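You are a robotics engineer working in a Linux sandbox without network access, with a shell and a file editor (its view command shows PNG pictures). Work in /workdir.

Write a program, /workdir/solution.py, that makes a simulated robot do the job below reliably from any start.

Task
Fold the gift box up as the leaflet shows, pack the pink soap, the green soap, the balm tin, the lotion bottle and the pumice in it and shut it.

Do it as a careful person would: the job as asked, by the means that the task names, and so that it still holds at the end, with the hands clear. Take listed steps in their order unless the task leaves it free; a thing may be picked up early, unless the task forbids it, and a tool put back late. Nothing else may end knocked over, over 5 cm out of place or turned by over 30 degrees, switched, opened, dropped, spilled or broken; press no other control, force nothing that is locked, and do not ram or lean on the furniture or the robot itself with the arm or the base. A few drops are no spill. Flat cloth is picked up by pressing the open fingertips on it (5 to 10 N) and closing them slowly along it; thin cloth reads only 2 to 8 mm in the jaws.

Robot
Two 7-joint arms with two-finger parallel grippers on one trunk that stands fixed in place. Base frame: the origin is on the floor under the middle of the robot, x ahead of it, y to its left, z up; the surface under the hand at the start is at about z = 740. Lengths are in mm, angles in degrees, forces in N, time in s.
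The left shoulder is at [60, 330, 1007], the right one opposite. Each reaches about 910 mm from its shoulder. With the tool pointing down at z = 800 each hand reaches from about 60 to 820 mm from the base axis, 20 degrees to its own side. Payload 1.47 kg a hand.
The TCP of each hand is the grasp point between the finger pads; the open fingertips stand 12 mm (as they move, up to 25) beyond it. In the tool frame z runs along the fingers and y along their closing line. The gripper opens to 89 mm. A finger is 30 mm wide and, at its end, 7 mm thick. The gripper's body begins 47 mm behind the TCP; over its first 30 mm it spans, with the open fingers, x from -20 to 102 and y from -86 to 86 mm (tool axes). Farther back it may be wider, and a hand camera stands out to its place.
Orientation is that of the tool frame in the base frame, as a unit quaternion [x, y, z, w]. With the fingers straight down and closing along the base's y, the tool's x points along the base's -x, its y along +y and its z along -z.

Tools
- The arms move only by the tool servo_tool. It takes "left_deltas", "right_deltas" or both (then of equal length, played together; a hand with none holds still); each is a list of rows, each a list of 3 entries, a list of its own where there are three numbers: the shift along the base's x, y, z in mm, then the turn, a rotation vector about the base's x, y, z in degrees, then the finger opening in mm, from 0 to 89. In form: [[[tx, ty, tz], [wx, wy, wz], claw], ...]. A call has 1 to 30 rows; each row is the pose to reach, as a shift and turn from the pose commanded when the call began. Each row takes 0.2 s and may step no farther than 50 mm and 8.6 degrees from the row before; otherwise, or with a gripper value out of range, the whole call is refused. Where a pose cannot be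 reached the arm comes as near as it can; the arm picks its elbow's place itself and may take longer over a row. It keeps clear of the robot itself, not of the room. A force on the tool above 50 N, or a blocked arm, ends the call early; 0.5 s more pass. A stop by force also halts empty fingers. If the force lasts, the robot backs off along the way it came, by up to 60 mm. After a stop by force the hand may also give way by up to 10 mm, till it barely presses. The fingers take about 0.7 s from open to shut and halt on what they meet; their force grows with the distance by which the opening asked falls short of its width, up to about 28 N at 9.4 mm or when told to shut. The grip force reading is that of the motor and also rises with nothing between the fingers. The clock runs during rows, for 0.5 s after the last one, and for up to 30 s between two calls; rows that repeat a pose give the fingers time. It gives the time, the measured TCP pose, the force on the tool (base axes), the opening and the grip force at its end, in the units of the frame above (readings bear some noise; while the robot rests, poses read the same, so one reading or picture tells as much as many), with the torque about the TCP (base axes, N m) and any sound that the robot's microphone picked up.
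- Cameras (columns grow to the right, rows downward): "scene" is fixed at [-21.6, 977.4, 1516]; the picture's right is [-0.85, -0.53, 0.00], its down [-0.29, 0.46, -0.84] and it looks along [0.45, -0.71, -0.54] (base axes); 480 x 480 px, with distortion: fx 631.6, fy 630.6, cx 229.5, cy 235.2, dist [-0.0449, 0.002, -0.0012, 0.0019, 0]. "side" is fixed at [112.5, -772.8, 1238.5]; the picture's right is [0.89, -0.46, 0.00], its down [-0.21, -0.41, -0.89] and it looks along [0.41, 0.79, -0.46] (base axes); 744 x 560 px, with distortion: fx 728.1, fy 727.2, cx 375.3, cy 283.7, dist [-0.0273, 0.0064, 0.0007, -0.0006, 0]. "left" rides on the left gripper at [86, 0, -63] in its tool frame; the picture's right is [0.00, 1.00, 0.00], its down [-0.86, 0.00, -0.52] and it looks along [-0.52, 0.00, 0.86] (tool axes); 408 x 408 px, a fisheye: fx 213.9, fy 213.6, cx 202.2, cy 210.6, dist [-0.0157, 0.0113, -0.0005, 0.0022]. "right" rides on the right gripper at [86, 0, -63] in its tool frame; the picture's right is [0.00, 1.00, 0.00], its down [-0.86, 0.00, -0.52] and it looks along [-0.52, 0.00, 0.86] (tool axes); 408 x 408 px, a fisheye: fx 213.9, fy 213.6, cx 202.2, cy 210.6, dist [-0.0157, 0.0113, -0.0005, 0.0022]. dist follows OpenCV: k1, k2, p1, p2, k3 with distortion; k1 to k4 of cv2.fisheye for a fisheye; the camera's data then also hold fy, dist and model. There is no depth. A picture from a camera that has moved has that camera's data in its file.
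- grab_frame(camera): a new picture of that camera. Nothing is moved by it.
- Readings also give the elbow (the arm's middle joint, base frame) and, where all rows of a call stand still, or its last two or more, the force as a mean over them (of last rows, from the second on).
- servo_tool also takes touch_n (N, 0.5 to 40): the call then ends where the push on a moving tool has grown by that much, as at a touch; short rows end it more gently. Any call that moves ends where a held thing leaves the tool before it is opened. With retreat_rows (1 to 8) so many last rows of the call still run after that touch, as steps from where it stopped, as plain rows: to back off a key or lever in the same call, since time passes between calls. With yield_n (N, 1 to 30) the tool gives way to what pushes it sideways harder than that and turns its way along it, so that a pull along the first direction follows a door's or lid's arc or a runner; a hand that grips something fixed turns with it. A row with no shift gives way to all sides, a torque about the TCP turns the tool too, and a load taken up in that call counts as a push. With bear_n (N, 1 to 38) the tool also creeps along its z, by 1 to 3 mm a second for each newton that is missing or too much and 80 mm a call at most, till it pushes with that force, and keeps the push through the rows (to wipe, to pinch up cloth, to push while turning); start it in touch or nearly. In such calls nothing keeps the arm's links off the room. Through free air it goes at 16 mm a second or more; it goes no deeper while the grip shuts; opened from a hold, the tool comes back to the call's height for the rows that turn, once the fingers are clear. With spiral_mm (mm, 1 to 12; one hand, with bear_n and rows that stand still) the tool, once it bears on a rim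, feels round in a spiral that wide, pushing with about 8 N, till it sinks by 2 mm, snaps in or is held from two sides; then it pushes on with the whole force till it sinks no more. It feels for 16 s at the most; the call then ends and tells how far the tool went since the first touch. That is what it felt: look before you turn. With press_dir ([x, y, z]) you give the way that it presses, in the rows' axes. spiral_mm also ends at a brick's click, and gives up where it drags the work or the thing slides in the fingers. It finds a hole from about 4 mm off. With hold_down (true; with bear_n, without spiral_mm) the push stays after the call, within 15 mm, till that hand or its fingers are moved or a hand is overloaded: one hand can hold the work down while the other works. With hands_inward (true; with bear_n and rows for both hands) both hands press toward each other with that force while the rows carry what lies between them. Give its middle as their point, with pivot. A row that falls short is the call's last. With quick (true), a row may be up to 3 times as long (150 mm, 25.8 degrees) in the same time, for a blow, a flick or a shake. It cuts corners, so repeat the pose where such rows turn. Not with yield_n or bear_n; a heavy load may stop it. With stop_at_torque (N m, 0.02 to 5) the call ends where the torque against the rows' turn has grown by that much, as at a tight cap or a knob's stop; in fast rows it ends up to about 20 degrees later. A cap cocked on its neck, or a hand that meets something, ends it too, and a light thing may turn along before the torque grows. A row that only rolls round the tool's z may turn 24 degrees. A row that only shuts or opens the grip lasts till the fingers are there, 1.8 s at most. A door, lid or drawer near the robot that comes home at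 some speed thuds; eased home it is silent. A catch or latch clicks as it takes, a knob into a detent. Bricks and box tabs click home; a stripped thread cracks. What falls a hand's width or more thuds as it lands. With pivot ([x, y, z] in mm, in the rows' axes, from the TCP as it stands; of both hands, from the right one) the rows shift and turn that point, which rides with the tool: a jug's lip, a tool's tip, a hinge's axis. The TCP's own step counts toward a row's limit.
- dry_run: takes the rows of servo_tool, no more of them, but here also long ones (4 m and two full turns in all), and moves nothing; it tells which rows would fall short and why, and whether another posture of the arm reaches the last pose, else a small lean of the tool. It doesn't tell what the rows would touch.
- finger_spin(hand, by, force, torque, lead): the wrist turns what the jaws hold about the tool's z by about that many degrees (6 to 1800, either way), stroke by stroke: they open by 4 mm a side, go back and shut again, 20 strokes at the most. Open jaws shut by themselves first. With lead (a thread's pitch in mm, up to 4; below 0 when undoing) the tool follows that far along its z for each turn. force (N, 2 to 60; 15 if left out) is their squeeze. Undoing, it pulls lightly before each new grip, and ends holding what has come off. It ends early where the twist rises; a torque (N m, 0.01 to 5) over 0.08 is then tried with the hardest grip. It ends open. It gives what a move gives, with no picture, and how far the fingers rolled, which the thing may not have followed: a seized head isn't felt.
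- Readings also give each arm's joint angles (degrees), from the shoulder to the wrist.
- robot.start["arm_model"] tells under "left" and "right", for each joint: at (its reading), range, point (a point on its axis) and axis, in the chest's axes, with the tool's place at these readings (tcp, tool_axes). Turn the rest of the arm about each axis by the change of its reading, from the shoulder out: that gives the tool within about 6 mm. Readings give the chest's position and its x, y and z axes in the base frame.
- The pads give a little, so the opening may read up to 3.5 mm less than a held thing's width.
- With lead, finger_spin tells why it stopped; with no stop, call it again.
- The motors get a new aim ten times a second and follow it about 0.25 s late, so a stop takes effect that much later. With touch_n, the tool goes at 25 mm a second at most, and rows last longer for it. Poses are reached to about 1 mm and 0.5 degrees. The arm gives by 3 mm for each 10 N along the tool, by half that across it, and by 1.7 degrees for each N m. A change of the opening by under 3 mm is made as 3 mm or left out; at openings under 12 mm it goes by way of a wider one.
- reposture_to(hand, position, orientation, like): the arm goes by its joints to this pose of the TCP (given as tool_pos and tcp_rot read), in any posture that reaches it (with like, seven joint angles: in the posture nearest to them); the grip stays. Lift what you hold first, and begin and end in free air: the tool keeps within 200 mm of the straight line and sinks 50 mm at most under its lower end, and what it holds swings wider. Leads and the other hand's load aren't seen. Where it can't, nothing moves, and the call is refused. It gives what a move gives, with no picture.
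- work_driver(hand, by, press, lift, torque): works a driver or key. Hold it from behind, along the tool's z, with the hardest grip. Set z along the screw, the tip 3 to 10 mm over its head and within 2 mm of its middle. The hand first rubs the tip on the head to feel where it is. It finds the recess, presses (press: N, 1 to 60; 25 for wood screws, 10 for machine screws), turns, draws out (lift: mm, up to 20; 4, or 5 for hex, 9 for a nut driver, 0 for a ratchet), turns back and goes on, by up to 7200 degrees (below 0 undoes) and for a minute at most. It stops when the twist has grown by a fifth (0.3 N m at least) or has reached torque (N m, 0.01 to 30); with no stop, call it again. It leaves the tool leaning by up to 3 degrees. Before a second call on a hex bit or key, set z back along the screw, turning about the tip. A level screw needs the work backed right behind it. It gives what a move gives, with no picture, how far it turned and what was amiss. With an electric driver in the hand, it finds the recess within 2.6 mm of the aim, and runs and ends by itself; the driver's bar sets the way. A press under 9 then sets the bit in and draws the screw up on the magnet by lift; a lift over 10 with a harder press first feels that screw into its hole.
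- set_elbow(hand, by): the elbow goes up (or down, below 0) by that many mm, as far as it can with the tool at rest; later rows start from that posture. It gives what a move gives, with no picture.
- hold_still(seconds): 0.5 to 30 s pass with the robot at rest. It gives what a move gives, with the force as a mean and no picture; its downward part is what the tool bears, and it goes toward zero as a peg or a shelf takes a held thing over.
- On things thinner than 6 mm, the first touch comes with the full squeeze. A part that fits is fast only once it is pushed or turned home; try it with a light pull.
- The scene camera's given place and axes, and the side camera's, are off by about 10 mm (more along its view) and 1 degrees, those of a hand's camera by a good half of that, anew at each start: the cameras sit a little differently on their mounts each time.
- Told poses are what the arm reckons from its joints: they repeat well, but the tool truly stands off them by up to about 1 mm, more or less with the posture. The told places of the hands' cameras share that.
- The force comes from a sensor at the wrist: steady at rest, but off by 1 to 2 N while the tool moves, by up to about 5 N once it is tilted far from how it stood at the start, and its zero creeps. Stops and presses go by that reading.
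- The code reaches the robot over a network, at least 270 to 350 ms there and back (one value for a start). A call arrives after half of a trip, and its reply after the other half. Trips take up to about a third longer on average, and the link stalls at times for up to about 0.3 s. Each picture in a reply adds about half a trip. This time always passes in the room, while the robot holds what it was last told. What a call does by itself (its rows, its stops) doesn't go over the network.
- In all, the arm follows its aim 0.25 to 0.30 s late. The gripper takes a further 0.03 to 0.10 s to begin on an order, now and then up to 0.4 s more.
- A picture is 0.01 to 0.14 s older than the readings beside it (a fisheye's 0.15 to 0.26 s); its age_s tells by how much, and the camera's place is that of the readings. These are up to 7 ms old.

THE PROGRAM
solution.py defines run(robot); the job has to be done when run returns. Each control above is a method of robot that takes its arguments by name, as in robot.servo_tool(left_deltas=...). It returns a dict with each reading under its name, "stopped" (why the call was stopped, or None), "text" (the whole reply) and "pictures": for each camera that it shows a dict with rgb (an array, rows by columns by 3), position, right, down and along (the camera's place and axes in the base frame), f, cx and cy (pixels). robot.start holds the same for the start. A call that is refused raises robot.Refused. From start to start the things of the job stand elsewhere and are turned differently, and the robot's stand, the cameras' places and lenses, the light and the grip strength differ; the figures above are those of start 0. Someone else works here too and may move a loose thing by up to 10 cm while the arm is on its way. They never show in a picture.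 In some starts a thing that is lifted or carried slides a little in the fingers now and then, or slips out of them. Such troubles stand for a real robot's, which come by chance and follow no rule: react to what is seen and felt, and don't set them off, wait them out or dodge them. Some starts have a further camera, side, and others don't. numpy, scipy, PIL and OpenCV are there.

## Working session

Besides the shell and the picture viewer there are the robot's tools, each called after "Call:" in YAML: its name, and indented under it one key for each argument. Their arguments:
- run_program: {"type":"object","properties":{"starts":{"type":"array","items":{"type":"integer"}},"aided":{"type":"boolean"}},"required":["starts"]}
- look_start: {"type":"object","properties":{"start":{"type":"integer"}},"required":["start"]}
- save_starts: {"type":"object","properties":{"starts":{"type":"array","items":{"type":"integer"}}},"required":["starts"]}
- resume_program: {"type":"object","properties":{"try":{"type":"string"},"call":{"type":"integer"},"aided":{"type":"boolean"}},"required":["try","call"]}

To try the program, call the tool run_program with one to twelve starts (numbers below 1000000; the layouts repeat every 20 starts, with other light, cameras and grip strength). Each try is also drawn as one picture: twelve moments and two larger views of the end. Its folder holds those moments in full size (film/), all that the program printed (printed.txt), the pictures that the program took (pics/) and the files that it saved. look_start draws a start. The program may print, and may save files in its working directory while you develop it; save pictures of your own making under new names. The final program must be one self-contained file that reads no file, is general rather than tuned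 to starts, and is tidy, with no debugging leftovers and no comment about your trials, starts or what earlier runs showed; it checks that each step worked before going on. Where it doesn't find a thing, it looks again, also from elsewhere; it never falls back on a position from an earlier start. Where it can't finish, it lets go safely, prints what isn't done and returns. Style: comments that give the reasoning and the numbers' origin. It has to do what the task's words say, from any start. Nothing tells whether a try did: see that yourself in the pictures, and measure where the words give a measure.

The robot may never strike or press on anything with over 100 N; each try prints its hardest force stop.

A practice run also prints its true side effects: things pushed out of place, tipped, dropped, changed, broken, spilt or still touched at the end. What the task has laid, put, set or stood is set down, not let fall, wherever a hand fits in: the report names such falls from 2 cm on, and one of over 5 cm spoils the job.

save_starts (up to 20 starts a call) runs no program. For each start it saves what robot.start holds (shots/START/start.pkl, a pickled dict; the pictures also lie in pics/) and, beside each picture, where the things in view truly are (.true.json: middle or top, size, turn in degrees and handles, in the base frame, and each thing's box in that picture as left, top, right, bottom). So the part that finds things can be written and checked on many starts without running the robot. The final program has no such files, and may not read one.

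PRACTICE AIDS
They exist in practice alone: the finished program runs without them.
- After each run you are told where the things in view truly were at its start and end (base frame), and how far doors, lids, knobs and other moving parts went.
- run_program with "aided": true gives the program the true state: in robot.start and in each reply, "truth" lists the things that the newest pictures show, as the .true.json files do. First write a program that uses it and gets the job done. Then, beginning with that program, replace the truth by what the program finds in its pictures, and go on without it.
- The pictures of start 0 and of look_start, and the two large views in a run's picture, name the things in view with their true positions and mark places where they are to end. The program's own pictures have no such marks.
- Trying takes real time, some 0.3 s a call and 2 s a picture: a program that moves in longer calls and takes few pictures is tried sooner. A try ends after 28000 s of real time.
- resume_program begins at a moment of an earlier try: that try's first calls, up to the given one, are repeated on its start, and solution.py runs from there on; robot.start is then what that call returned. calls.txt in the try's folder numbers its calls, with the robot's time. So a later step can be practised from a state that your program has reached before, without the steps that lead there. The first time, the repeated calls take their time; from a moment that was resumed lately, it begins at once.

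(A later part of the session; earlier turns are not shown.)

View /workdir/m.png

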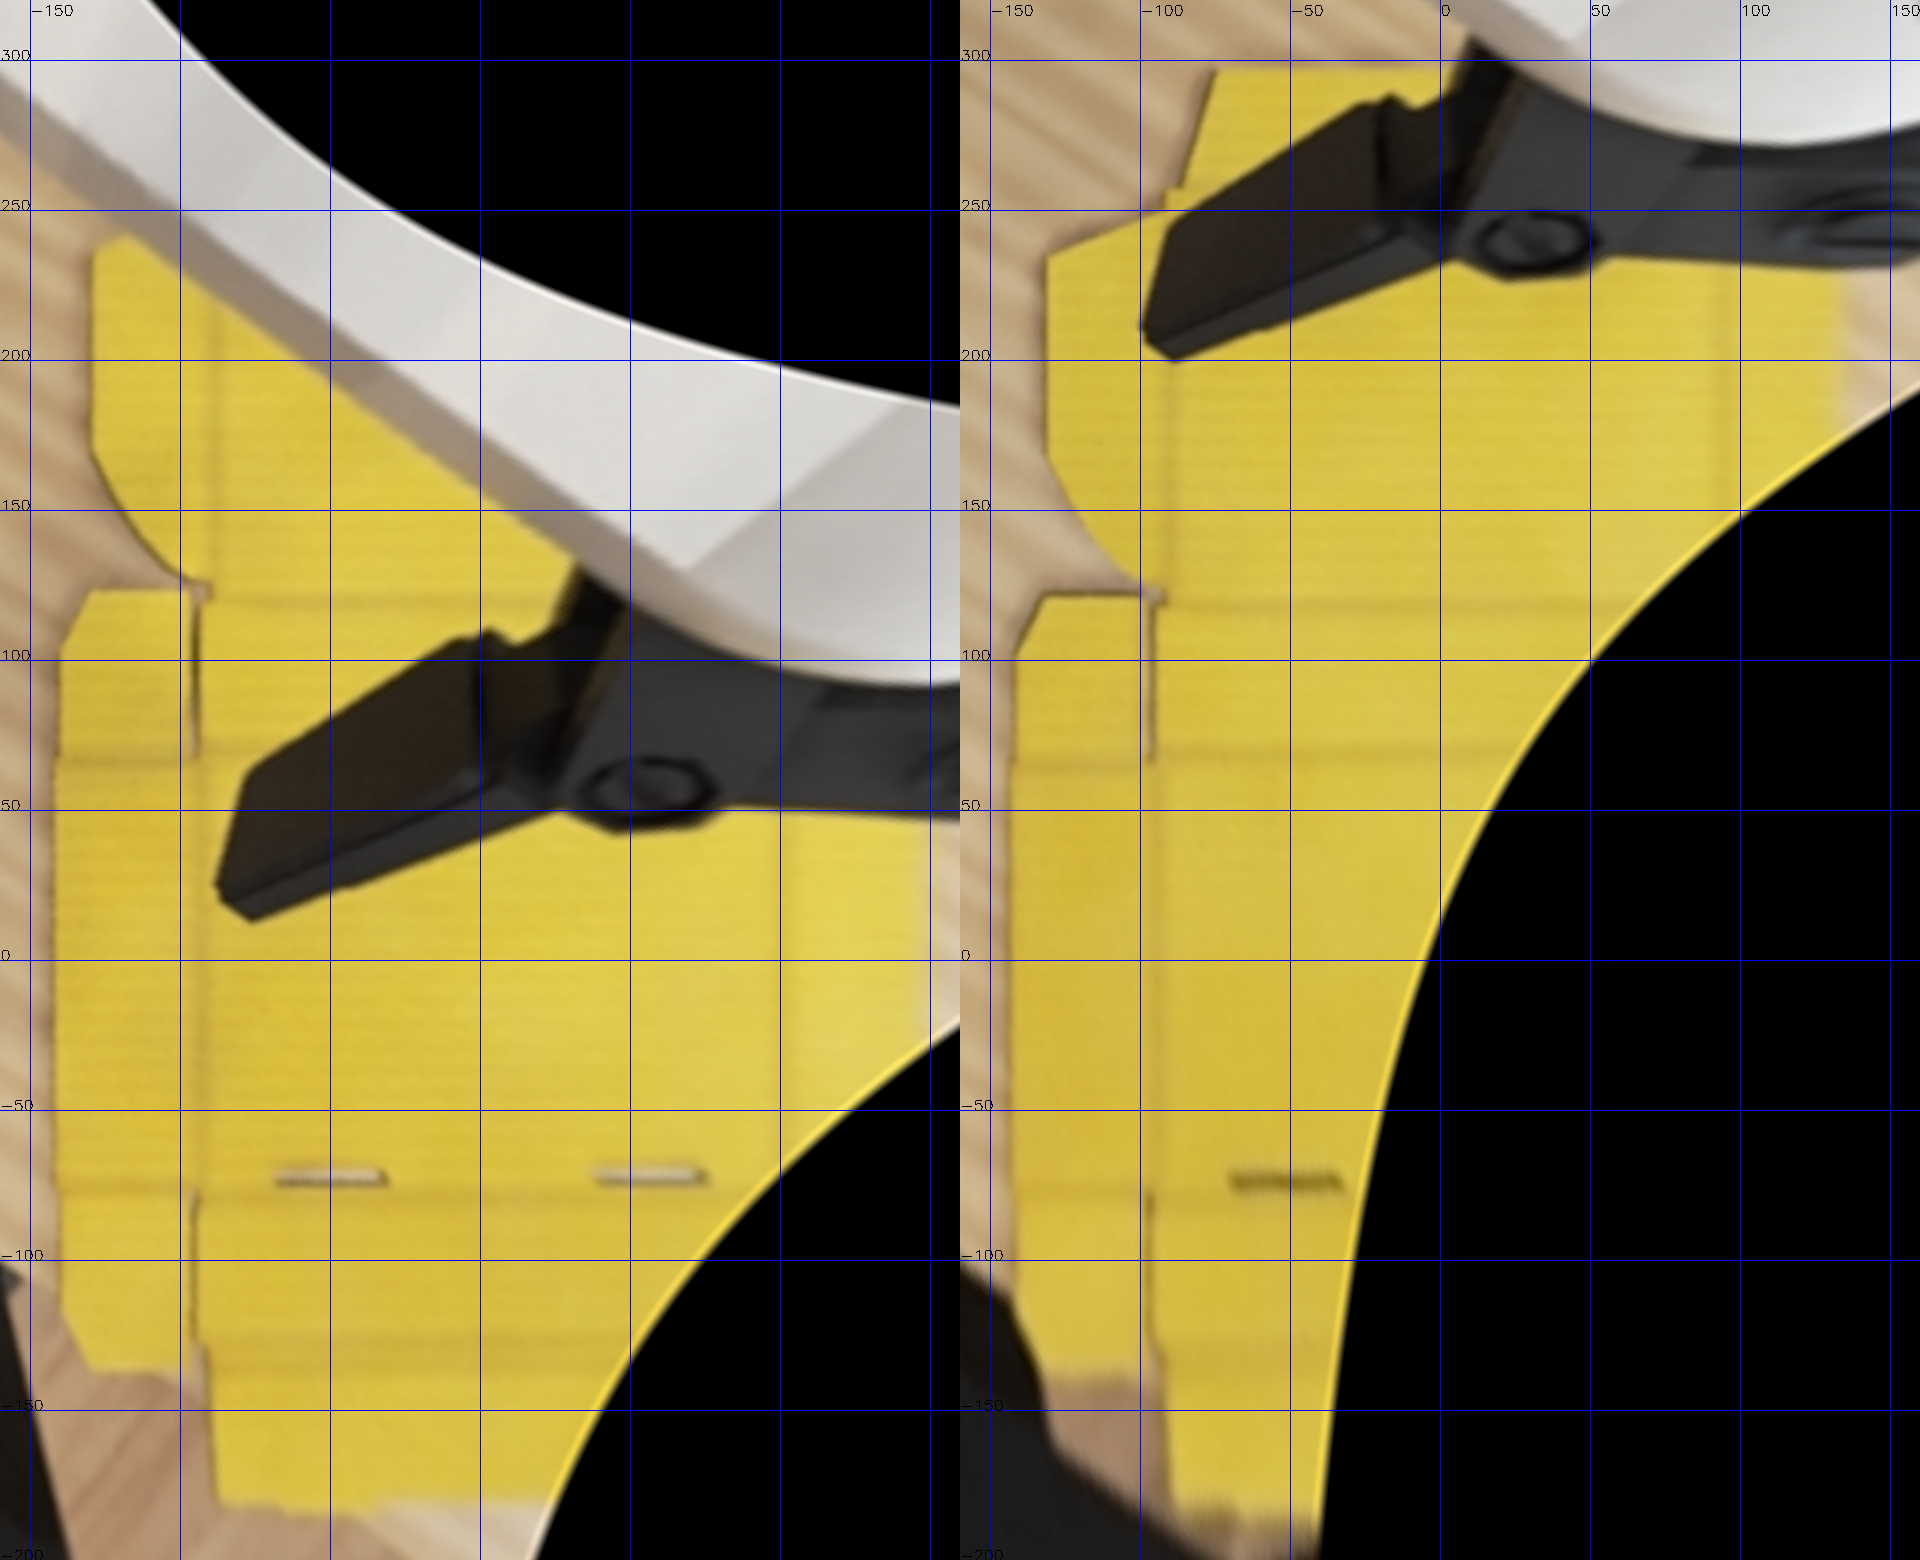

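```bash
cd /workdir; for r in 010 011; do echo == $r; sed -n '/^def run/,$p' runs/${r}_start0/solution.py | cut -c1-170 | head -24; cat runs/${r}_start0/printed.txt | cut -c1-200 | tail -22; done; for r in 022 023 024 025 026 027; do echo == $r; cat runs/${r}_start0/printed.txt | cut -c1-215 | tail -14; done
```

```text
== 010
def run(robot):
    g=Rig(robot); g.look('side'); b=truebox(g); h='right'
    n=b.X; H=b.at(96.5,0); R=b.ori(0)
    P=lambda r,z:tcp(H+n*(r+15)+Z*z,R)
    A=lambda t,r=34:P(r*cosd(t)+1.3*sind(t),1.3+r*sind(t)-1.3*cosd(t))
    g.by(h,n*35,step=8); g.sync(h)
    g.go(h,P(56,8),R); F0=g.F(h)
    g.play({h:[(P(42,8),R,0),(P(33,17),R,0),(A(55),R,0)]},step=4)
    def log(tag):
        t=tip(g,h)-H; F=g.F(h)-F0; a=g.T['right side']['now']
        print(f"[{g.n}] {tag} r {t@n-15:.1f} z {t[2]:.1f} cmd {(g.cmd[h][0]-H)@n-15:.1f} F {F@n:.1f} {F[2]:.1f} M {(F@n*(t[2]-1.3)-F[2]*(t@n-15))/1000:.3f}",a)
    now=55
    def arc(t):
        nonlocal now
        g.play({h:[(A(a),R,0) for a in np.linspace(now,t,int(abs(t-now)/9)+2)[1:]]}); now=t
    for t,w in ((105,0),(105,15),(130,0),(150,0),(170,0),(185,0),(195,5)):
        arc(t); log(f'push {t}')
        if w: g.note(robot.hold_still(seconds=w)); g.n+=1; log('waited')
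        arc(g.T['right side']['now']*0.5-12); log('free')
    g.note(robot.hold_still(seconds=15)); g.n+=1; log('later')
    g.look('side')
[5] push 105 r -4.4 z 36.1 cmd -7.5 F 4.0 3.0 M 0.151 98.5
[6] free r 27.8 z 21.5 cmd 27.9 F 0.8 0.3 M 0.008 55.3
[7] push 105 r -6.1 z 35.3 cmd -7.5 F 3.7 0.2 M 0.128 101.6
[8] waited r -6.1 z 35.3 cmd -7.5 F 3.7 0.2 M 0.128 102.0
[9] free r 27.6 z 21.6 cmd 27.2 F 0.3 0.7 M -0.014 59.6
[10] push 130 r -19.7 z 30.2 cmd -20.9 F 3.1 2.7 M 0.143 126.4
[11] free r 21.9 z 27.3 cmd 22.3 F 0.1 0.0 M 0.002 65.7
[12] push 150 r -25.4 z 24.7 cmd -28.8 F 6.9 9.2 M 0.395 139.1
[13] free r 19.1 z 29.9 cmd 19.3 F 0.2 0.5 M -0.005 73.2
[14] push 170 r -28.5 z 21.1 cmd -33.3 F 11.1 22.2 M 0.853 146.6
[15] free r 17.2 z 30.7 cmd 17.5 F 0.2 0.3 M 0.002 80.5
[16] push 185 r -32.5 z 13.6 cmd -34.0 F 7.7 24.4 M 0.887 160.8
[17] free r 13.9 z 32.6 cmd 13.7 F -0.1 0.4 M -0.010 87.5
[18] push 195 r -32.7 z 12.8 cmd -33.2 F 8.4 33.7 M 1.199 161.7
[19] waited r -32.7 z 12.8 cmd -33.2 F 8.4 33.7 M 1.199 161.7
[20] free r 13.2 z 32.9 cmd 13.5 F 0.2 0.4 M 0.001 96.0
[21] later r 13.2 z 32.9 cmd 13.5 F 0.2 0.4 M 0.001 96.0
== 011
def run(robot):
    g=Rig(robot); g.look('side'); b=truebox(g); h='right'
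    overfold(g,h,b,(96.5,0),0,47.8,130)
    overfold(g,h,b,(96.5,0),0,47.8,130,first=False)
    overfold(g,h,b,(96.5,0),0,47.8,130,(30,),first=False)
    wait(g,10); g.angles('later')
    fold_ear(g,h,b,1,-1,145)
    fold_ear(g,h,b,1,1,145)
    travel(g,'right',b.at(200,0,130),b.ori(0))
    release(g,'left'); travel(g,'left',b.at(-170,0,130),b.ori(180))
    hold(g,'right',b,10,0,0,15,0)
    g.look('side'); b=truebox(g); h='left'
    raise_edge(g,h,b,(-96.5,0),180,47.8,10)
    overfold(g,h,b,(-96.5,0),180,47.8,132,(5,))
    fold_ear(g,'left',b,-1,-1,155)
    fold_ear(g,'left',b,-1,1,155)
    travel(g,'left',b.at(-170,0,130),b.ori(180))
    g.look('side');g.angles()
    later {'right side': 80.3, 'right back ear': -1.4, 'right front ear': -1.3} [435.0, 159.0, 741.0] -58.0 0
[11] ear right t 107.4 p [422.2  81.9 776.9] err [-3.4  5.5 -0.7] F [-0.1, -0.5, 0.4] w 0.0 23.1 
     {'right side': 81.6, 'right back ear': -1.4, 'right front ear': 137.9} [435.0, 159.0, 741.0] -58.0 0
    let go {'right side': 78.3, 'right back ear': -1.4, 'right front ear': 70.8} [435.0, 159.0, 741.0] -58.0 0
[14] ear right t 116.9 p [509.2 136.6 776.9] err [-3.8  5.5 -0.7] F [0.8, -0.2, -0.2] w 0.0 23.1 
     {'right side': 81.4, 'right back ear': 137.9, 'right front ear': 70.8} [435.0, 159.0, 741.0] -58.0 0
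    let go {'right side': 77.8, 'right back ear': 70.8, 'right front ear': 70.8} [436.0, 159.0, 741.0] -58.0 0
[21] hold right t 131.6 p [440.6 151.6 769. ] err [0. 0. 0.] F [-5.0, -6.2, 20.0] w 0.0 21.8 
[24] table 0.8 left t 135.5 p [345.3 300.5 764.4] err [0. 0. 0.] F [-0.3, -0.2, -0.1] w 0.0 23.0 stopped in row 3 (left hand): the force 
[25] edge 44.1 left t 138.0 p [354.3 292.2 764.5] err [-2.6  5.6  0.9] F [-7.6, 13.6, 7.5] w 0.0 21.8 
[26] arc left t 142.4 p [366.2 273.6 803.1] err [0.7 0.8 0.3] F [-0.1, -0.3, -0.1] w 0.0 22.7 
     {'right side': 77.8, 'right back ear': 70.7, 'right front ear': 70.6} [441.0, 157.0, 741.0] -57.0 0
[27] over left t 147.8 p [389.8 236.1 791.6] err [1.2 0.3 0.3] F [-0.1, -0.2, -0.1] w 0.0 22.3 
     {'right side': 77.8, 'right back ear': 70.7, 'right front ear': 70.6} [441.0, 157.0, 741.0] -57.0 0
    let go {'right side': 77.8, 'right back ear': 70.7, 'right front ear': 70.6} [441.0, 158.0, 741.0] -57.0 0
[31] ear left t 164.1 p [363.2 195.3 777.7] err [1.8 1.1 0.1] F [-0.3, -0.5, -0.1] w 0.0 22.9 
     {'right side': 77.8, 'right back ear': 70.7, 'right front ear': 70.6} [441.0, 158.0, 741.0] -57.0 0
    let go {'right side': 77.8, 'right back ear': 70.7, 'right front ear': 70.6} [441.0, 158.0, 741.0] -57.0 0
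[34] ear left t 173.5 p [441.6 244.2 777.4] err [ 1.6  0.9 -0.2] F [-0.2, -0.4, -0.1] w 0.0 21.9 
     {'right side': 77.8, 'right back ear': 70.7, 'right front ear': 70.6} [441.0, 158.0, 741.0] -57.0 0
    let go {'right side': 77.8, 'right back ear': 70.7, 'right front ear': 70.6} [441.0, 158.0, 741.0] -57.0 0
     {'right side': 77.8, 'right back ear': 70.7, 'right front ear': 70.6} [441.0, 158.0, 741.0] -57.0 0
== 022
   ~ 43 ['stops so far: 1, the hardest at 65 N']
  [43] more   r  41.8 z 34.10 Fn  -0.3 Fz  -0.1 Ft  -0.4 ang [-0.0, 6.5, 44.3] [441.0, 159.0, 741.0] 276.4
   ~ 44 ['stops so far: 1, the hardest at 65 N']
  [44] more   r  38.1 z 34.20 Fn   0.0 Fz   0.1 Ft  -0.1 ang [-0.0, 6.5, 44.3] [441.0, 159.0, 741.0] 277.8
   ~ 45 ['stops so far: 1, the hardest at 65 N']
  [45] more   r  33.6 z 34.00 Fn  -0.2 Fz   0.2 Ft  -0.3 ang [-0.0, 6.5, 44.3] [441.0, 159.0, 741.0] 279.3
   ~ 46 ['stops so far: 1, the hardest at 65 N']
  [46] more   r  30.3 z 34.20 Fn   0.2 Fz  -0.1 Ft  -0.5 ang [-0.0, 6.5, 44.3] [441.0, 159.0, 741.0] 280.7
   ~ 47 ['stops so far: 1, the hardest at 65 N']
  [47] up 3   r  30.2 z 36.40 Fn  -0.2 Fz   0.0 Ft  -0.1 ang [-0.0, 6.5, 44.3] [441.0, 159.0, 741.0] 282.1
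   ~ 48 ['stops so far: 1, the hardest at 65 N']
   ~ 49 ['stops so far: 1, the hardest at 65 N']
  [49] over   r   2.2 z 37.30 Fn  -0.5 Fz  -0.2 Ft  -0.4 ang [-0.0, 6.6, 44.3] [441.0, 159.0, 741.0] 286.1
  [49] up tip [ -1.  -91.6  37.3] F [ 0.7  0.6 -0.3] w 0.0 front wall=-0.0 wall top=6.6 inner wall=44.3 left side=72.5 right side=77.7 left front ear=81.3 right front ear=70.7 [441.0, 159.0, 741.0] []
== 023
  [3] table  r  63.8 z  0.40 Fn   0.6 Fz   0.2 Ft   0.4 ang [0.3, 13.8, 66.1] [440.0, 159.0, 741.0] 239.6
  [4] edge   r  56.6 z  0.30 Fn  11.8 Fz   7.6 Ft   2.5 ang [0.3, 16.2, 75.5] [440.0, 159.0, 741.0] 241.4
  [5] more   r  56.5 z  0.40 Fn  15.9 Fz   9.9 Ft   3.5 ang [0.3, 16.7, 75.5] [440.0, 159.0, 741.0] 242.4
  [6] up 3   r  56.2 z  0.50 Fn  10.9 Fz   1.7 Ft   1.2 ang [0.3, 16.8, 75.5] [440.0, 159.0, 741.0] 243.9
  [7] up 8   r  55.8 z  4.30 Fn  11.4 Fz   0.1 Ft  -0.2 ang [4.2, 16.8, 71.7] [440.0, 159.0, 741.0] 245.3
  [8] up 13  r  54.9 z  9.50 Fn  11.4 Fz   0.1 Ft  -0.5 ang [9.5, 16.8, 68.2] [440.0, 159.0, 741.0] 246.7
  [9] up 18  r  53.2 z 14.30 Fn  11.4 Fz  -0.1 Ft   0.2 ang [14.6, 16.8, 68.2] [440.0, 159.0, 741.0] 248.1
  [10] up 24  r  50.7 z 19.80 Fn  11.5 Fz   1.5 Ft  -0.0 ang [20.8, 17.0, 67.5] [440.0, 159.0, 741.0] 249.6
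  [11] up 32  r  46.3 z 28.00 Fn  13.2 Fz   4.4 Ft   1.3 ang [30.5, 17.0, 63.2] [441.0, 159.0, 741.0] 251.0
  [12] up 45  r  35.2 z 40.00 Fn   6.6 Fz   3.1 Ft   0.2 ang [48.6, 16.5, 58.1] [441.0, 160.0, 741.0] 252.4
  [13] over   r   2.2 z 34.60 Fn   2.3 Fz  -1.3 Ft  -0.7 ang [88.6, 11.0, 53.5] [441.0, 160.0, 741.0] 254.7
  [13] up tip [  0.2 -91.6  34.6] F [ 0.1 -2.7 -1.1] w 0.0 front wall=88.6 wall top=11.0 inner wall=53.5 left side=72.5 right side=72.8 left front ear=95.3 right front ear=94.9 [441.0, 160.0, 741.0] []
== 024
  [2] (-91, 59) tip [ -0.1 -89.7  60.3] F [ 1.3 -1.3  0.5] w 0.0 front wall=84.9 wall top=11.3 inner wall=51.8 right side=74.0 left front ear=89.0 right front ear=87.9 [441.0, 159.0, 741.0] []
  [3] (-75, 64) tip [ -0.3 -74.   65.1] F [ 0.8 -1.6  1.7] w 0.0 front wall=87.9 wall top=13.3 inner wall=54.8 right side=74.8 left front ear=94.5 right front ear=92.7 [441.0, 159.0, 741.0] []
  [4] (-55, 71) tip [  0.  -53.5  72.6] F [0.8 0.1 1.7] w 0.0 front wall=81.5 wall top=14.4 inner wall=64.3 right side=75.3 left front ear=88.4 right front ear=87.0 [441.0, 159.0, 741.0] []
  [5] (-52, 63) tip [  0.1 -48.4  68.2] F [1.9 0.7 6.5] w 0.0 front wall=85.4 wall top=13.4 inner wall=67.5 right side=75.5 left front ear=94.1 right front ear=91.6 [440.0, 159.0, 741.0] []
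  [6] (-50, 57) tip [ -0.1 -45.4  64.5] F [1.9 1.3 7.9] w 0.0 front wall=87.7 wall top=12.5 inner wall=70.7 right side=76.1 left front ear=97.7 right front ear=94.9 [440.0, 159.0, 741.0] []
  [7] (-36, 56) tip [ -0.9 -35.   58.2] F [ 0.7 -1.5  3.4] w 0.0 front wall=92.7 wall top=14.7 inner wall=71.8 right side=78.2 left front ear=105.5 right front ear=102.6 [440.0, 159.0, 741.0] []
  [8] (-22, 55) tip [  0.2 -20.8  56.9] F [ 0.8 -1.   1.7] w 0.0 front wall=90.9 wall top=16.3 inner wall=74.1 right side=78.7 left front ear=102.1 right front ear=92.8 [440.0, 159.0, 741.0] []
  [9] (-23, 46) tip [  0.3 -20.5  54.5] F [ 2.6 -2.7 10.6] w 0.0 front wall=91.2 wall top=16.4 inner wall=77.0 right side=79.0 left front ear=102.5 right front ear=93.1 [440.0, 159.0, 741.0] []
  [10] (-25, 37) tip [  0.1 -20.5  51.5] F [ 4.7 -3.2 19.2] w 0.0 front wall=91.2 wall top=17.3 inner wall=80.2 right side=79.6 left front ear=102.6 right front ear=93.3 [440.0, 159.0, 741.0] []
  [14] (-30, 29) tip [ -0.1 -23.7  39.8] F [ 1.9  2.3 12.1] w 0.0 front wall=90.6 wall top=18.9 inner wall=98.6 right side=81.7 left front ear=91.7 right front ear=91.6 [440.0, 159.0, 741.0] []
  [15] (-37, 23) tip [ -0.1 -27.8  34.7] F [ 0.8  6.8 11.8] w 0.0 front wall=88.9 wall top=23.8 inner wall=104.1 right side=82.9 left front ear=89.4 right front ear=89.4 [440.0, 159.0, 741.0] []
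  [16] (-44, 18) tip [ -0.2 -31.6  29.7] F [-0.6 12.8 10.6] w 0.0 front wall=89.0 wall top=28.3 inner wall=109.0 right side=84.1 left front ear=89.4 right front ear=89.4 [440.0, 159.0, 741.0] []
  [17] (-50, 15) tip [  0.5 -37.6  26.9] F [-0.7 12.6  9.8] w 0.0 front wall=89.2 wall top=33.0 inner wall=113.2 right side=85.2 left front ear=89.4 right front ear=89.4 [439.0, 158.0, 741.0] []
== 025
  [2] (-54, 11) tip [  0.3 -46.6  17.3] F [-0.2  7.   5.4] w 0.0 front wall=90.2 wall top=48.8 inner wall=121.0 right side=87.2 left front ear=89.7 right front ear=89.7 [439.0, 158.0, 741.0] []
  [3] (-58, 9) tip [  0.5 -50.5  14.7] F [0.9 6.6 4.1] w 0.0 front wall=90.6 wall top=54.2 inner wall=122.4 right side=87.6 left front ear=90.0 right front ear=90.0 [439.0, 158.0, 741.0] []
  [4] (-62, 8) tip [  0.6 -52.1  13.9] F [-0.5 12.8  2.4] w 0.0 front wall=90.6 wall top=57.1 inner wall=121.5 right side=87.7 left front ear=90.0 right front ear=90.0 [438.0, 158.0, 741.0] []
  [5] (-66, 8) tip [  1.2 -54.5  13.8] F [-0.6 15.5  1.6] w 0.0 front wall=90.6 wall top=57.8 inner wall=120.9 right side=87.8 left front ear=89.9 right front ear=89.9 [437.0, 156.0, 741.0] []
  [6] (-70, 8) tip [  1.9 -57.2  13.9] F [-0.6 19.1 -0.4] w 0.0 front wall=90.6 wall top=58.0 inner wall=120.8 right side=87.8 left front ear=89.9 right front ear=89.9 [434.0, 155.0, 741.0] []
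  [10] off tip [  0.2 -38.5  16.4] F [0.8 0.9 1.6] w 0.0 front wall=88.2 wall top=46.6 inner wall=104.8 left side=87.3 right side=87.9 left front ear=89.4 right front ear=89.4 [434.0, 154.0, 741.0] []
== 026
  [2] (-20, 25) tip [ -0.6 -21.   24.1] F [0.9 0.1 0. ] w 0.0 front wall=51.9 wall top=31.5 inner wall=72.1 left side=87.3 right side=81.4 left front ear=82.8 right front ear=80.7 [434.0, 154.0, 741.0] []
  [3] (-20, 70) tip [ -0.8 -20.6  69.9] F [ 1.1 -0.1  0. ] w 0.0 front wall=51.3 wall top=31.5 inner wall=71.3 left side=87.3 right side=80.3 left front ear=81.5 right front ear=79.7 [434.0, 154.0, 741.0] []
  [4] (-72, 70) tip [  0.1 -72.4  69.7] F [0.9 0.3 0.2] w 0.0 front wall=51.3 wall top=31.5 inner wall=71.3 left side=87.3 right side=80.3 left front ear=81.5 right front ear=79.7 [434.0, 154.0, 741.0] []
  [5] (-72, 58) tip [  0.1 -68.5  63.5] F [1.7 0.7 9.1] w 0.0 front wall=53.5 wall top=31.6 inner wall=75.2 left side=87.3 right side=79.6 left front ear=86.3 right front ear=79.9 [434.0, 154.0, 741.0] []
  [6] bear 10 tip [  0.  -68.   62.9] F [1.7 1.1 9.8] w 0.0 front wall=53.7 wall top=31.6 inner wall=75.9 left side=87.3 right side=79.9 left front ear=87.1 right front ear=80.4 [434.0, 154.0, 741.0] []
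[]
  [7] bear 20 tip [  0.  -64.3  60.5] F [ 3.6  3.7 18.6] w 0.0 front wall=57.0 wall top=31.4 inner wall=77.6 left side=87.3 right side=80.6 left front ear=92.6 right front ear=85.3 [434.0, 154.0, 741.0] []
[]
  [8] bear 30 tip [ -0.2 -64.6  50.4] F [ 6.2 -0.7 28.1] w 0.0 front wall=55.1 wall top=32.3 inner wall=90.3 left side=87.3 right side=90.3 left front ear=96.1 right front ear=89.6 [434.0, 155.0, 741.0] []
[]
  [12] (-72, 70) tip [ -0.3 -79.6  52.5] F [1.5 0.7 1.7] w 0.0 front wall=52.7 wall top=32.3 inner wall=89.3 left side=87.3 right side=89.4 left front ear=88.8 right front ear=86.9 [434.0, 155.0, 741.0] []
== 027
!! stopped in row 7 (right hand): the force on the tool passed its limit at 50 N (the readings are from after the stop) (hand on the other arm); the commanded pose is now the measured one []
  [5] above tip [-51.2 -27.5  81.2] F [ 0.3 -0.4 -0.4] w 0.0 front wall=51.8 wall top=30.9 inner wall=72.3 left side=77.6 right side=81.3 left front ear=82.7 right front ear=80.6 [404.0, 149.0, 741.0] []
  [6] touch tip [-50.1 -27.   77.9] F [-0.6 -0.6  0.5] w 0.0 front wall=51.3 wall top=30.9 inner wall=71.2 left side=76.4 right side=80.3 left front ear=81.5 right front ear=79.7 [404.0, 149.0, 741.0] []
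  [7] {'bear_n': 12, 'press_dir': [0 tip [-47.5 -23.7  74.1] F [-1.6 -0.5 11.4] w 0.0 front wall=51.3 wall top=30.9 inner wall=71.2 left side=76.4 right side=80.3 left front ear=81.5 right front ear=79.7 [404.0, 149
[]
  [7] worker tip [ -8.4 -58.    3.5] F [ 0.5  2.7 -0.2] w 0.0 front wall=51.3 wall top=30.9 inner wall=71.2 left side=76.4 right side=80.3 left front ear=81.5 right front ear=79.7 [404.0, 149.0, 741.0] []
  [8] {'bear_n': 20, 'press_dir': [0 tip [-50.3 -27.5  47.4] F [-2.6 -0.5  1.1] w 0.0 front wall=51.2 wall top=30.9 inner wall=71.2 left side=76.4 right side=80.3 left front ear=81.5 right front ear=79.7 [404.0, 149
[]
  [8] worker tip [ -7.7 -57.8   3.9] F [3.1 0.2 0.4] w 0.0 front wall=51.2 wall top=30.9 inner wall=71.2 left side=76.4 right side=80.3 left front ear=81.5 right front ear=79.7 [404.0, 149.0, 741.0] []
  [9] {'bear_n': 30, 'press_dir': [0 tip [-49.3 -27.2   6.3] F [-5.9 -7.  21.6] w 0.0 front wall=51.1 wall top=30.9 inner wall=70.9 left side=71.2 right side=80.3 left front ear=81.5 right front ear=79.6 [405.0, 148
[]
  [9] worker tip [ -8.5 -58.    4.2] F [0.5 0.3 0. ] w 0.0 front wall=51.1 wall top=30.9 inner wall=70.9 left side=71.2 right side=80.3 left front ear=81.5 right front ear=79.6 [405.0, 148.0, 741.0] []
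  [13] presser off tip [ -7.8 -57.4   4.5] F [3.4 0.6 1.2] w 0.0 front wall=51.1 wall top=30.9 inner wall=70.9 left side=71.2 right side=80.3 left front ear=81.5 right front ear=79.6 [405.0, 148.0, 741.0] []
  [14] off tip [ -7.2 -43.1  11. ] F [  8.3 -16.7  -3.4] w 0.0 front wall=51.1 wall top=30.9 inner wall=70.9 left side=71.2 right side=80.3 left front ear=81.5 right front ear=79.6 [405.0, 148.0, 741.0] []
```

```bash
cd /workdir; ls; ls dev; ls runs | tail -20; wc -l dev/*.py
```

```text
__pycache__
dev
m.png
m2.png
m_left.png
m_scene.png
m_side.png
pics
runs
shots
solution.py
start0
t_sum.py
arm.py
base0.py
base1.py
cam.py
clear.py
e1.py
e10.py
e11.py
e12.py
e13.py
e14.py
e15.py
e16.py
e17.py
e2.py
e3.py
e4.py
e5.py
e6.py
e7.py
e8.py
e9.py
mk.sh
mont.py
prim.py
t.py
tops.py
023_start0
024_start0
025_start0
026_start0
027_start0
028_start0
029_start0
030_start0
031_start0
032_start0
033_start0
034_start0
035_start0
036_start0
037_start0
038_start0
039_start0
040_start0
041_start0
042_start0
   24 dev/arm.py
   31 dev/base0.py
   96 dev/base1.py
   35 dev/cam.py
   19 dev/clear.py
   22 dev/e1.py
   34 dev/e10.py
   18 dev/e11.py
   15 dev/e12.py
   39 dev/e13.py
   21 dev/e14.py
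   47 dev/e15.py
   36 dev/e16.py
   37 dev/e17.py
   21 dev/e2.py
   10 dev/e3.py
    9 dev/e4.py
   19 dev/e5.py
   20 dev/e6.py
    8 dev/e7.py
   13 dev/e8.py
   29 dev/e9.py
   13 dev/mont.py
  139 dev/prim.py
   14 dev/t.py
   11 dev/tops.py
  780 total
```

```bash
cd /workdir/dev; cat base1.py; cat arm.py; cat clear.py
```

```text
import numpy as np, math, json
from scipy.spatial.transform import Rotation as Rot
np.set_printoptions(precision=1,suppress=True,linewidth=200)
def rot(v): return Rot.from_rotvec(np.asarray(v,float),degrees=True).as_matrix()
def rvec(R): return Rot.from_matrix(R).as_rotvec(degrees=True)
def U(a): return np.array([math.cos(math.radians(a)),math.sin(math.radians(a)),0.])
Z=np.array([0,0,1.])
FLIP=np.diag([1.,-1.,-1.])
def ori(az,lean=0,toward=0):
    """camera side at azimuth az; the body leans by lean toward azimuth toward"""
    return rot(np.cross(Z,U(toward))*lean)@rot(Z*az)@FLIP
def split(R):
    b=-R[:,2]; ax=np.cross(Z,b); n=np.linalg.norm(ax)
    w=ax/n*math.degrees(math.atan2(n,b[2])) if n>1e-9 else np.zeros(3)
    x=(rot(-w)@R)[:,0]
    return math.degrees(math.atan2(x[1],x[0])),w
def wrap(a): return (a+180)%360-180
SH={'left':np.array([60,330.]),'right':np.array([60,-330.])}
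def tipz(w): return float(np.interp(w,[0,30,45,60,75,89],[23.6,24.3,23.8,22.4,19.3,14.4]))
MODEL0={'arm_model': {'left': {'at': [28.51, -0.99, 3.94, 112.65, 0.12, 68.37, -147.53], 'range': [[-175.0, 175.0], [-116.0, 118.0], [-175.0, 175.0], [-3.0, 181.0], [-175.0, 175.0], [-95.0, 178.0], [-175.0, 175.0]], 'point': [[60.0, 330.0, 0.0], [60.0, 330.0, 0.0], [55.6, 332.4, 293.0], [99.9, 304.2, 293.9], [392.6, 118.1, 239.4], [392.6, 118.1, 239.4], [456.7, 77.4, 142.4]], 'axis': [[0.0, 0.0, -1.0], [0.4774, 0.8787, 0.0], [0.0151, -0.0082, -0.9999], [0.5366, 0.8438, 0.0012], [-0.7845, 0.4983, 0.3692], [0.5359, 0.8443, -0.0008], [0.0009, 0.0003, 1.0]], 'slides': [False, False, False, False, False, False, False], 'tcp': [456.6, 77.3, -7.4], 'tool_axes': [[-1.0, -0.0011, 0.0009], [-0.0011, 1.0, -0.0003], [-0.0009, -0.0003, -1.0]]}, 'right': {'at': [-64.98, -39.73, 48.31, 125.2, 28.64, 84.58, 152.77], 'range': [[-175.0, 175.0], [-116.0, 118.0], [-175.0, 175.0], [-3.0, 181.0], [-175.0, 175.0], [-95.0, 178.0], [-175.0, 175.0]], 'point': [[60.0, -330.0, 0.0], [60.0, -330.0, 0.0], [-19.2, -160.3, 225.3], [27.7, -168.0, 247.7], [353.7, -293.6, 282.5], [353.7, -293.6, 282.5], [421.2, -328.3, 185.4]], 'axis': [[0.0, 0.0, 1.0], [0.9061, 0.423, 0.0], [-0.2704, 0.5792, 0.7691], [0.3598, 0.8017, -0.4773], [0.8856, -0.4545, -0.0958], [0.4565, 0.8897, -0.0002], [-0.0014, 0.0005, -1.0]], 'slides': [False, False, False, False, False, False, False], 'tcp': [421.0, -328.2, 35.6], 'tool_axes': [[-1.0, -0.0011, 0.0014], [-0.0011, 1.0, 0.0005], [-0.0014, 0.0005, -1.0]]}}, 'chest position': [-0.0, 0.2, 1006.9], 'chest axes': [[1.0, -0.0004, 0.0], [0.0004, 1.0, 0.0], [0.0, 0.0, 1.0]]}
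class Rig:
    def __init__(s,robot):
        s.r=robot; s.last=robot.start; s.cmd={}; s.claw={}; s.T={}; s.n=0
        for h in('left','right'):
            s.sync(h); s.claw[h]=min(89,max(0,robot.start[h+'_width']))
            if s.claw[h]<2: s.claw[h]=0
        s.note(robot.start); s.arm={h:Arm(robot.start if 'arm_model' in robot.start else MODEL0,h) for h in SH}; pass
    def note(s,r):
        for t in r.get('truth') or []: s.T[t['name'].replace('gift box ','')]=t
    def sync(s,h): s.cmd[h]=s.pose(h)
    def pose(s,h):
        return np.array(s.last[h+'_tool_pos'],float),Rot.from_quat(s.last[h+'_tcp_rot']).as_matrix()
    def F(s,h): return np.array(s.last[h+'_contact_force'])
    def dense(s,h,way,step,ang):
        out=[]; p0,R0=s.cmd[h]; c0=s.claw[h]
        for p,R,c in way:
            p=p0 if p is None else np.asarray(p,float); R=R0 if R is None else R; c=c0 if c is None else c
            a0,w0=split(R0); a1,w1=split(R); da=wrap(a1-a0)
            if abs(da)>40:
                arm=lambda q: math.degrees(math.atan2(q[1]-SH[h][1],q[0]-SH[h][0]))
                j=s.last[h+'_joint angles'][6]*(1 if h=='left' else -1) if not out else wrap(a0-arm(p0))
                j1=j+da-(arm(p)-arm(p0))
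                if abs(j1)>180: da-=360*np.sign(j1)
            n=max(1,math.ceil(np.linalg.norm(p-p0)/step),math.ceil((math.hypot(da,np.linalg.norm(w1-w0)*1.1))/ang))
            for i in range(1,n+1):
                f=i/n; out.append((p0+(p-p0)*f,rot(w0+(w1-w0)*f)@ori(a0+da*f),c))
            p0,R0,c0=p,R,c
        return out
    def play(s,ways,step=40,ang=8,**kw):
        if len(ways)==1 and step>=10:
            for h,w in ways.items():
                gp=path_gap(s,h,w)
                if gp.min()<25: print('   gap',h,gp.round(0))
                if gp.min()<0: raise Exception('collision')
        D={h:s.dense(h,w,step,ang) for h,w in ways.items()}
        n=max(len(d) for d in D.values())
        for d in D.values(): d+= [d[-1]]*(n-len(d))
        i=0
        while i<n:
            m=min(30,n-i)
            for h,d in D.items():
                for k in range(m):
                    if np.linalg.norm(rvec(d[i+k][1]@s.cmd[h][1].T))>160: m=k; break
            a={h+'_deltas':[[(p-s.cmd[h][0]).tolist(),rvec(R@s.cmd[h][1].T).tolist(),float(c)] for p,R,c in d[i:i+m]] for h,d in D.items()}
            s.last=s.r.servo_tool(**a,**kw); s.note(s.last); i+=m; s.n+=1
            if s.extra(): print('   ~',s.n,s.extra())
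            bad=bool(s.last['stopped']) or 'out of reach' in s.last['text']
            for h,d in D.items():
                s.cmd[h]=d[i-1][:2]; s.claw[h]=d[i-1][2]
                if bad or 'bear_n' in kw: s.sync(h)
            if bad:
                if 'touch_n' not in kw or not s.last['stopped']: print('!!',s.last['stopped'],s.extra())
                break
        return s.last
    def posture(s,h,p,R):
        sg=1 if h=='left' else -1; w=p-R[:,2]*240
        a=math.degrees(math.atan2(w[1]-SH[h][1],w[0]-SH[h][0]))
        return s.arm[h].ik(p,R,[-sg*a,20,0,90,0,70,sg*wrap(split(R)[0]-a)])
    def fly(s,h,p,R):
        p=np.asarray(p,float); q,e=s.posture(h,p,R)
        if e>1: print('!! ik',h,p,q,e)
        s.last=s.r.reposture_to(hand=h,position=p.tolist(),orientation=Rot.from_matrix(R).as_quat().tolist(),like=q.tolist()); s.n+=1
        s.sync(h); s.note(s.last)
    def extra(s):
        return [l for l in s.last['text'].split('\n') if not l.startswith(('left_','right_','chest','time','stopped','stops so')) and 'joints allow' not in l]
    def go(s,h,p=None,R=None,claw=None,**kw): return s.play({h:[(p,R,claw)]},**kw)
    def by(s,h,d,**kw): return s.go(h,s.cmd[h][0]+d,**kw)
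    def say(s,tag,h):
        L=s.last; p,R=s.pose(h)
        print(f"[{s.n}]",tag,h,'t',L['time'],'p',p,'err',p-s.cmd[h][0],'F',L[h+'_contact_force'],'w',L[h+'_width'],L[h+'_gripper_force'],(L['stopped'] or '')[:40])
    def look(s,c):
        r=s.r.grab_frame(camera=c); s.note(r); s.n+=1; return r['pictures'][c]
    def box(s):
        t=s.T['gift box']; return np.array([t['centre'][0],t['centre'][1],740.]),t['yaw']
    def angles(s,tag=''):
        print('   ',tag,' '.join(f"{''.join(w[0] for w in k.split())}={t['now']}" for k,t in s.T.items() if 'now' in t and abs(t['now'])>0.5),s.T['gift box']['centre'],s.T['gift box']['yaw'],s.T['gift box']['tilt'])
class Arm:
    def __init__(s,start,h):
        m=start['arm_model'][h]; s.h=h
        c=np.array(start['chest position'],float); A=np.array(start['chest axes'],float)
        s.at=np.array(m['at']); s.lim=np.array(m['range'])
        s.pt=c+np.array(m['point'])@A; s.ax=np.array(m['axis'])@A; s.ax/=np.linalg.norm(s.ax,axis=1)[:,None]
        s.tcp=c+np.array(m['tcp'])@A; s.R=Rot.from_matrix((np.array(m['tool_axes'])@A).T).as_matrix()
    def fk(s,q):
        Rs=Rot.from_rotvec(s.ax*(np.asarray(q)-s.at)[:,None],degrees=True).as_matrix()
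        R=np.eye(3); t=np.zeros(3); P=np.zeros((7,3)); A=np.zeros((7,3))
        for i in range(7):
            P[i]=R@s.pt[i]+t; A[i]=R@s.ax[i]
            R=R@Rs[i]; t=P[i]-R@s.pt[i]
        return R@s.tcp+t,R@s.R,P,A
    def ik(s,p,R,q0,n=80):
        q=np.array(q0,float)
        for i in range(n):
            p1,R1,P,A=s.fk(q)
            e=np.r_[p-p1,np.radians(rvec(R@R1.T))*200]
            if np.linalg.norm(e)<0.3: break
            J=np.r_[np.cross(A,p1-P).T,A.T*200]
            dq=np.degrees(J.T@np.linalg.solve(J@J.T+100*np.eye(6),e))
            q=np.clip(q+dq*min(1,15/np.abs(dq).max()),s.lim[:,0]+3,s.lim[:,1]-3)
        return q,np.linalg.norm(e)
def spheres(arm,q,w=0):
    p,R,P,A=arm.fk(q); S=[]
    for s in(-1,1):
        S+=[(0,s*(w/2+3),12,16),(0,s*(w/2+5),-15,17),(0,s*(32+w*0.38),-45,20),(0,s*32,-72,30),(0,s*26,-110,36),(0,s*15,-145,42)]
    S+=[(0,0,-180,42),(0,0,-215,42),(-45,0,-115,28),(94,0,-77,27),(60,0,-100,10)]
    S=np.array(S,float); out=[np.c_[p+S[:,:3]@R.T,S[:,3]]]
    neck=p-R[:,2]*215
    out.append([[*(P[5]+k*A[5]),52] for k in(-45,0,45)]+[[*((P[5]+neck)/2),45]])
    out.append([[*(P[4]+(P[3]-P[4])*f),58] for f in(.2,.4,.6,.8,1)])
    return np.vstack(out)
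def gap(a,b):
    d=np.linalg.norm(a[:,None,:3]-b[None,:,:3],axis=2)-a[:,None,3]-b[None,:,3]
    return d.min()
def path_gap(g,h,way):
    o='left' if h=='right' else 'right'
    other=spheres(g.arm[o],g.last[o+'_joint angles'],g.claw[o]); q=g.last[h+'_joint angles']; out=[]
    for p,R,c in g.dense(h,way,30,8):
        q,e=g.arm[h].ik(p,R,q); out.append(gap(spheres(g.arm[h],q,c),other))
    return np.array(out)
```

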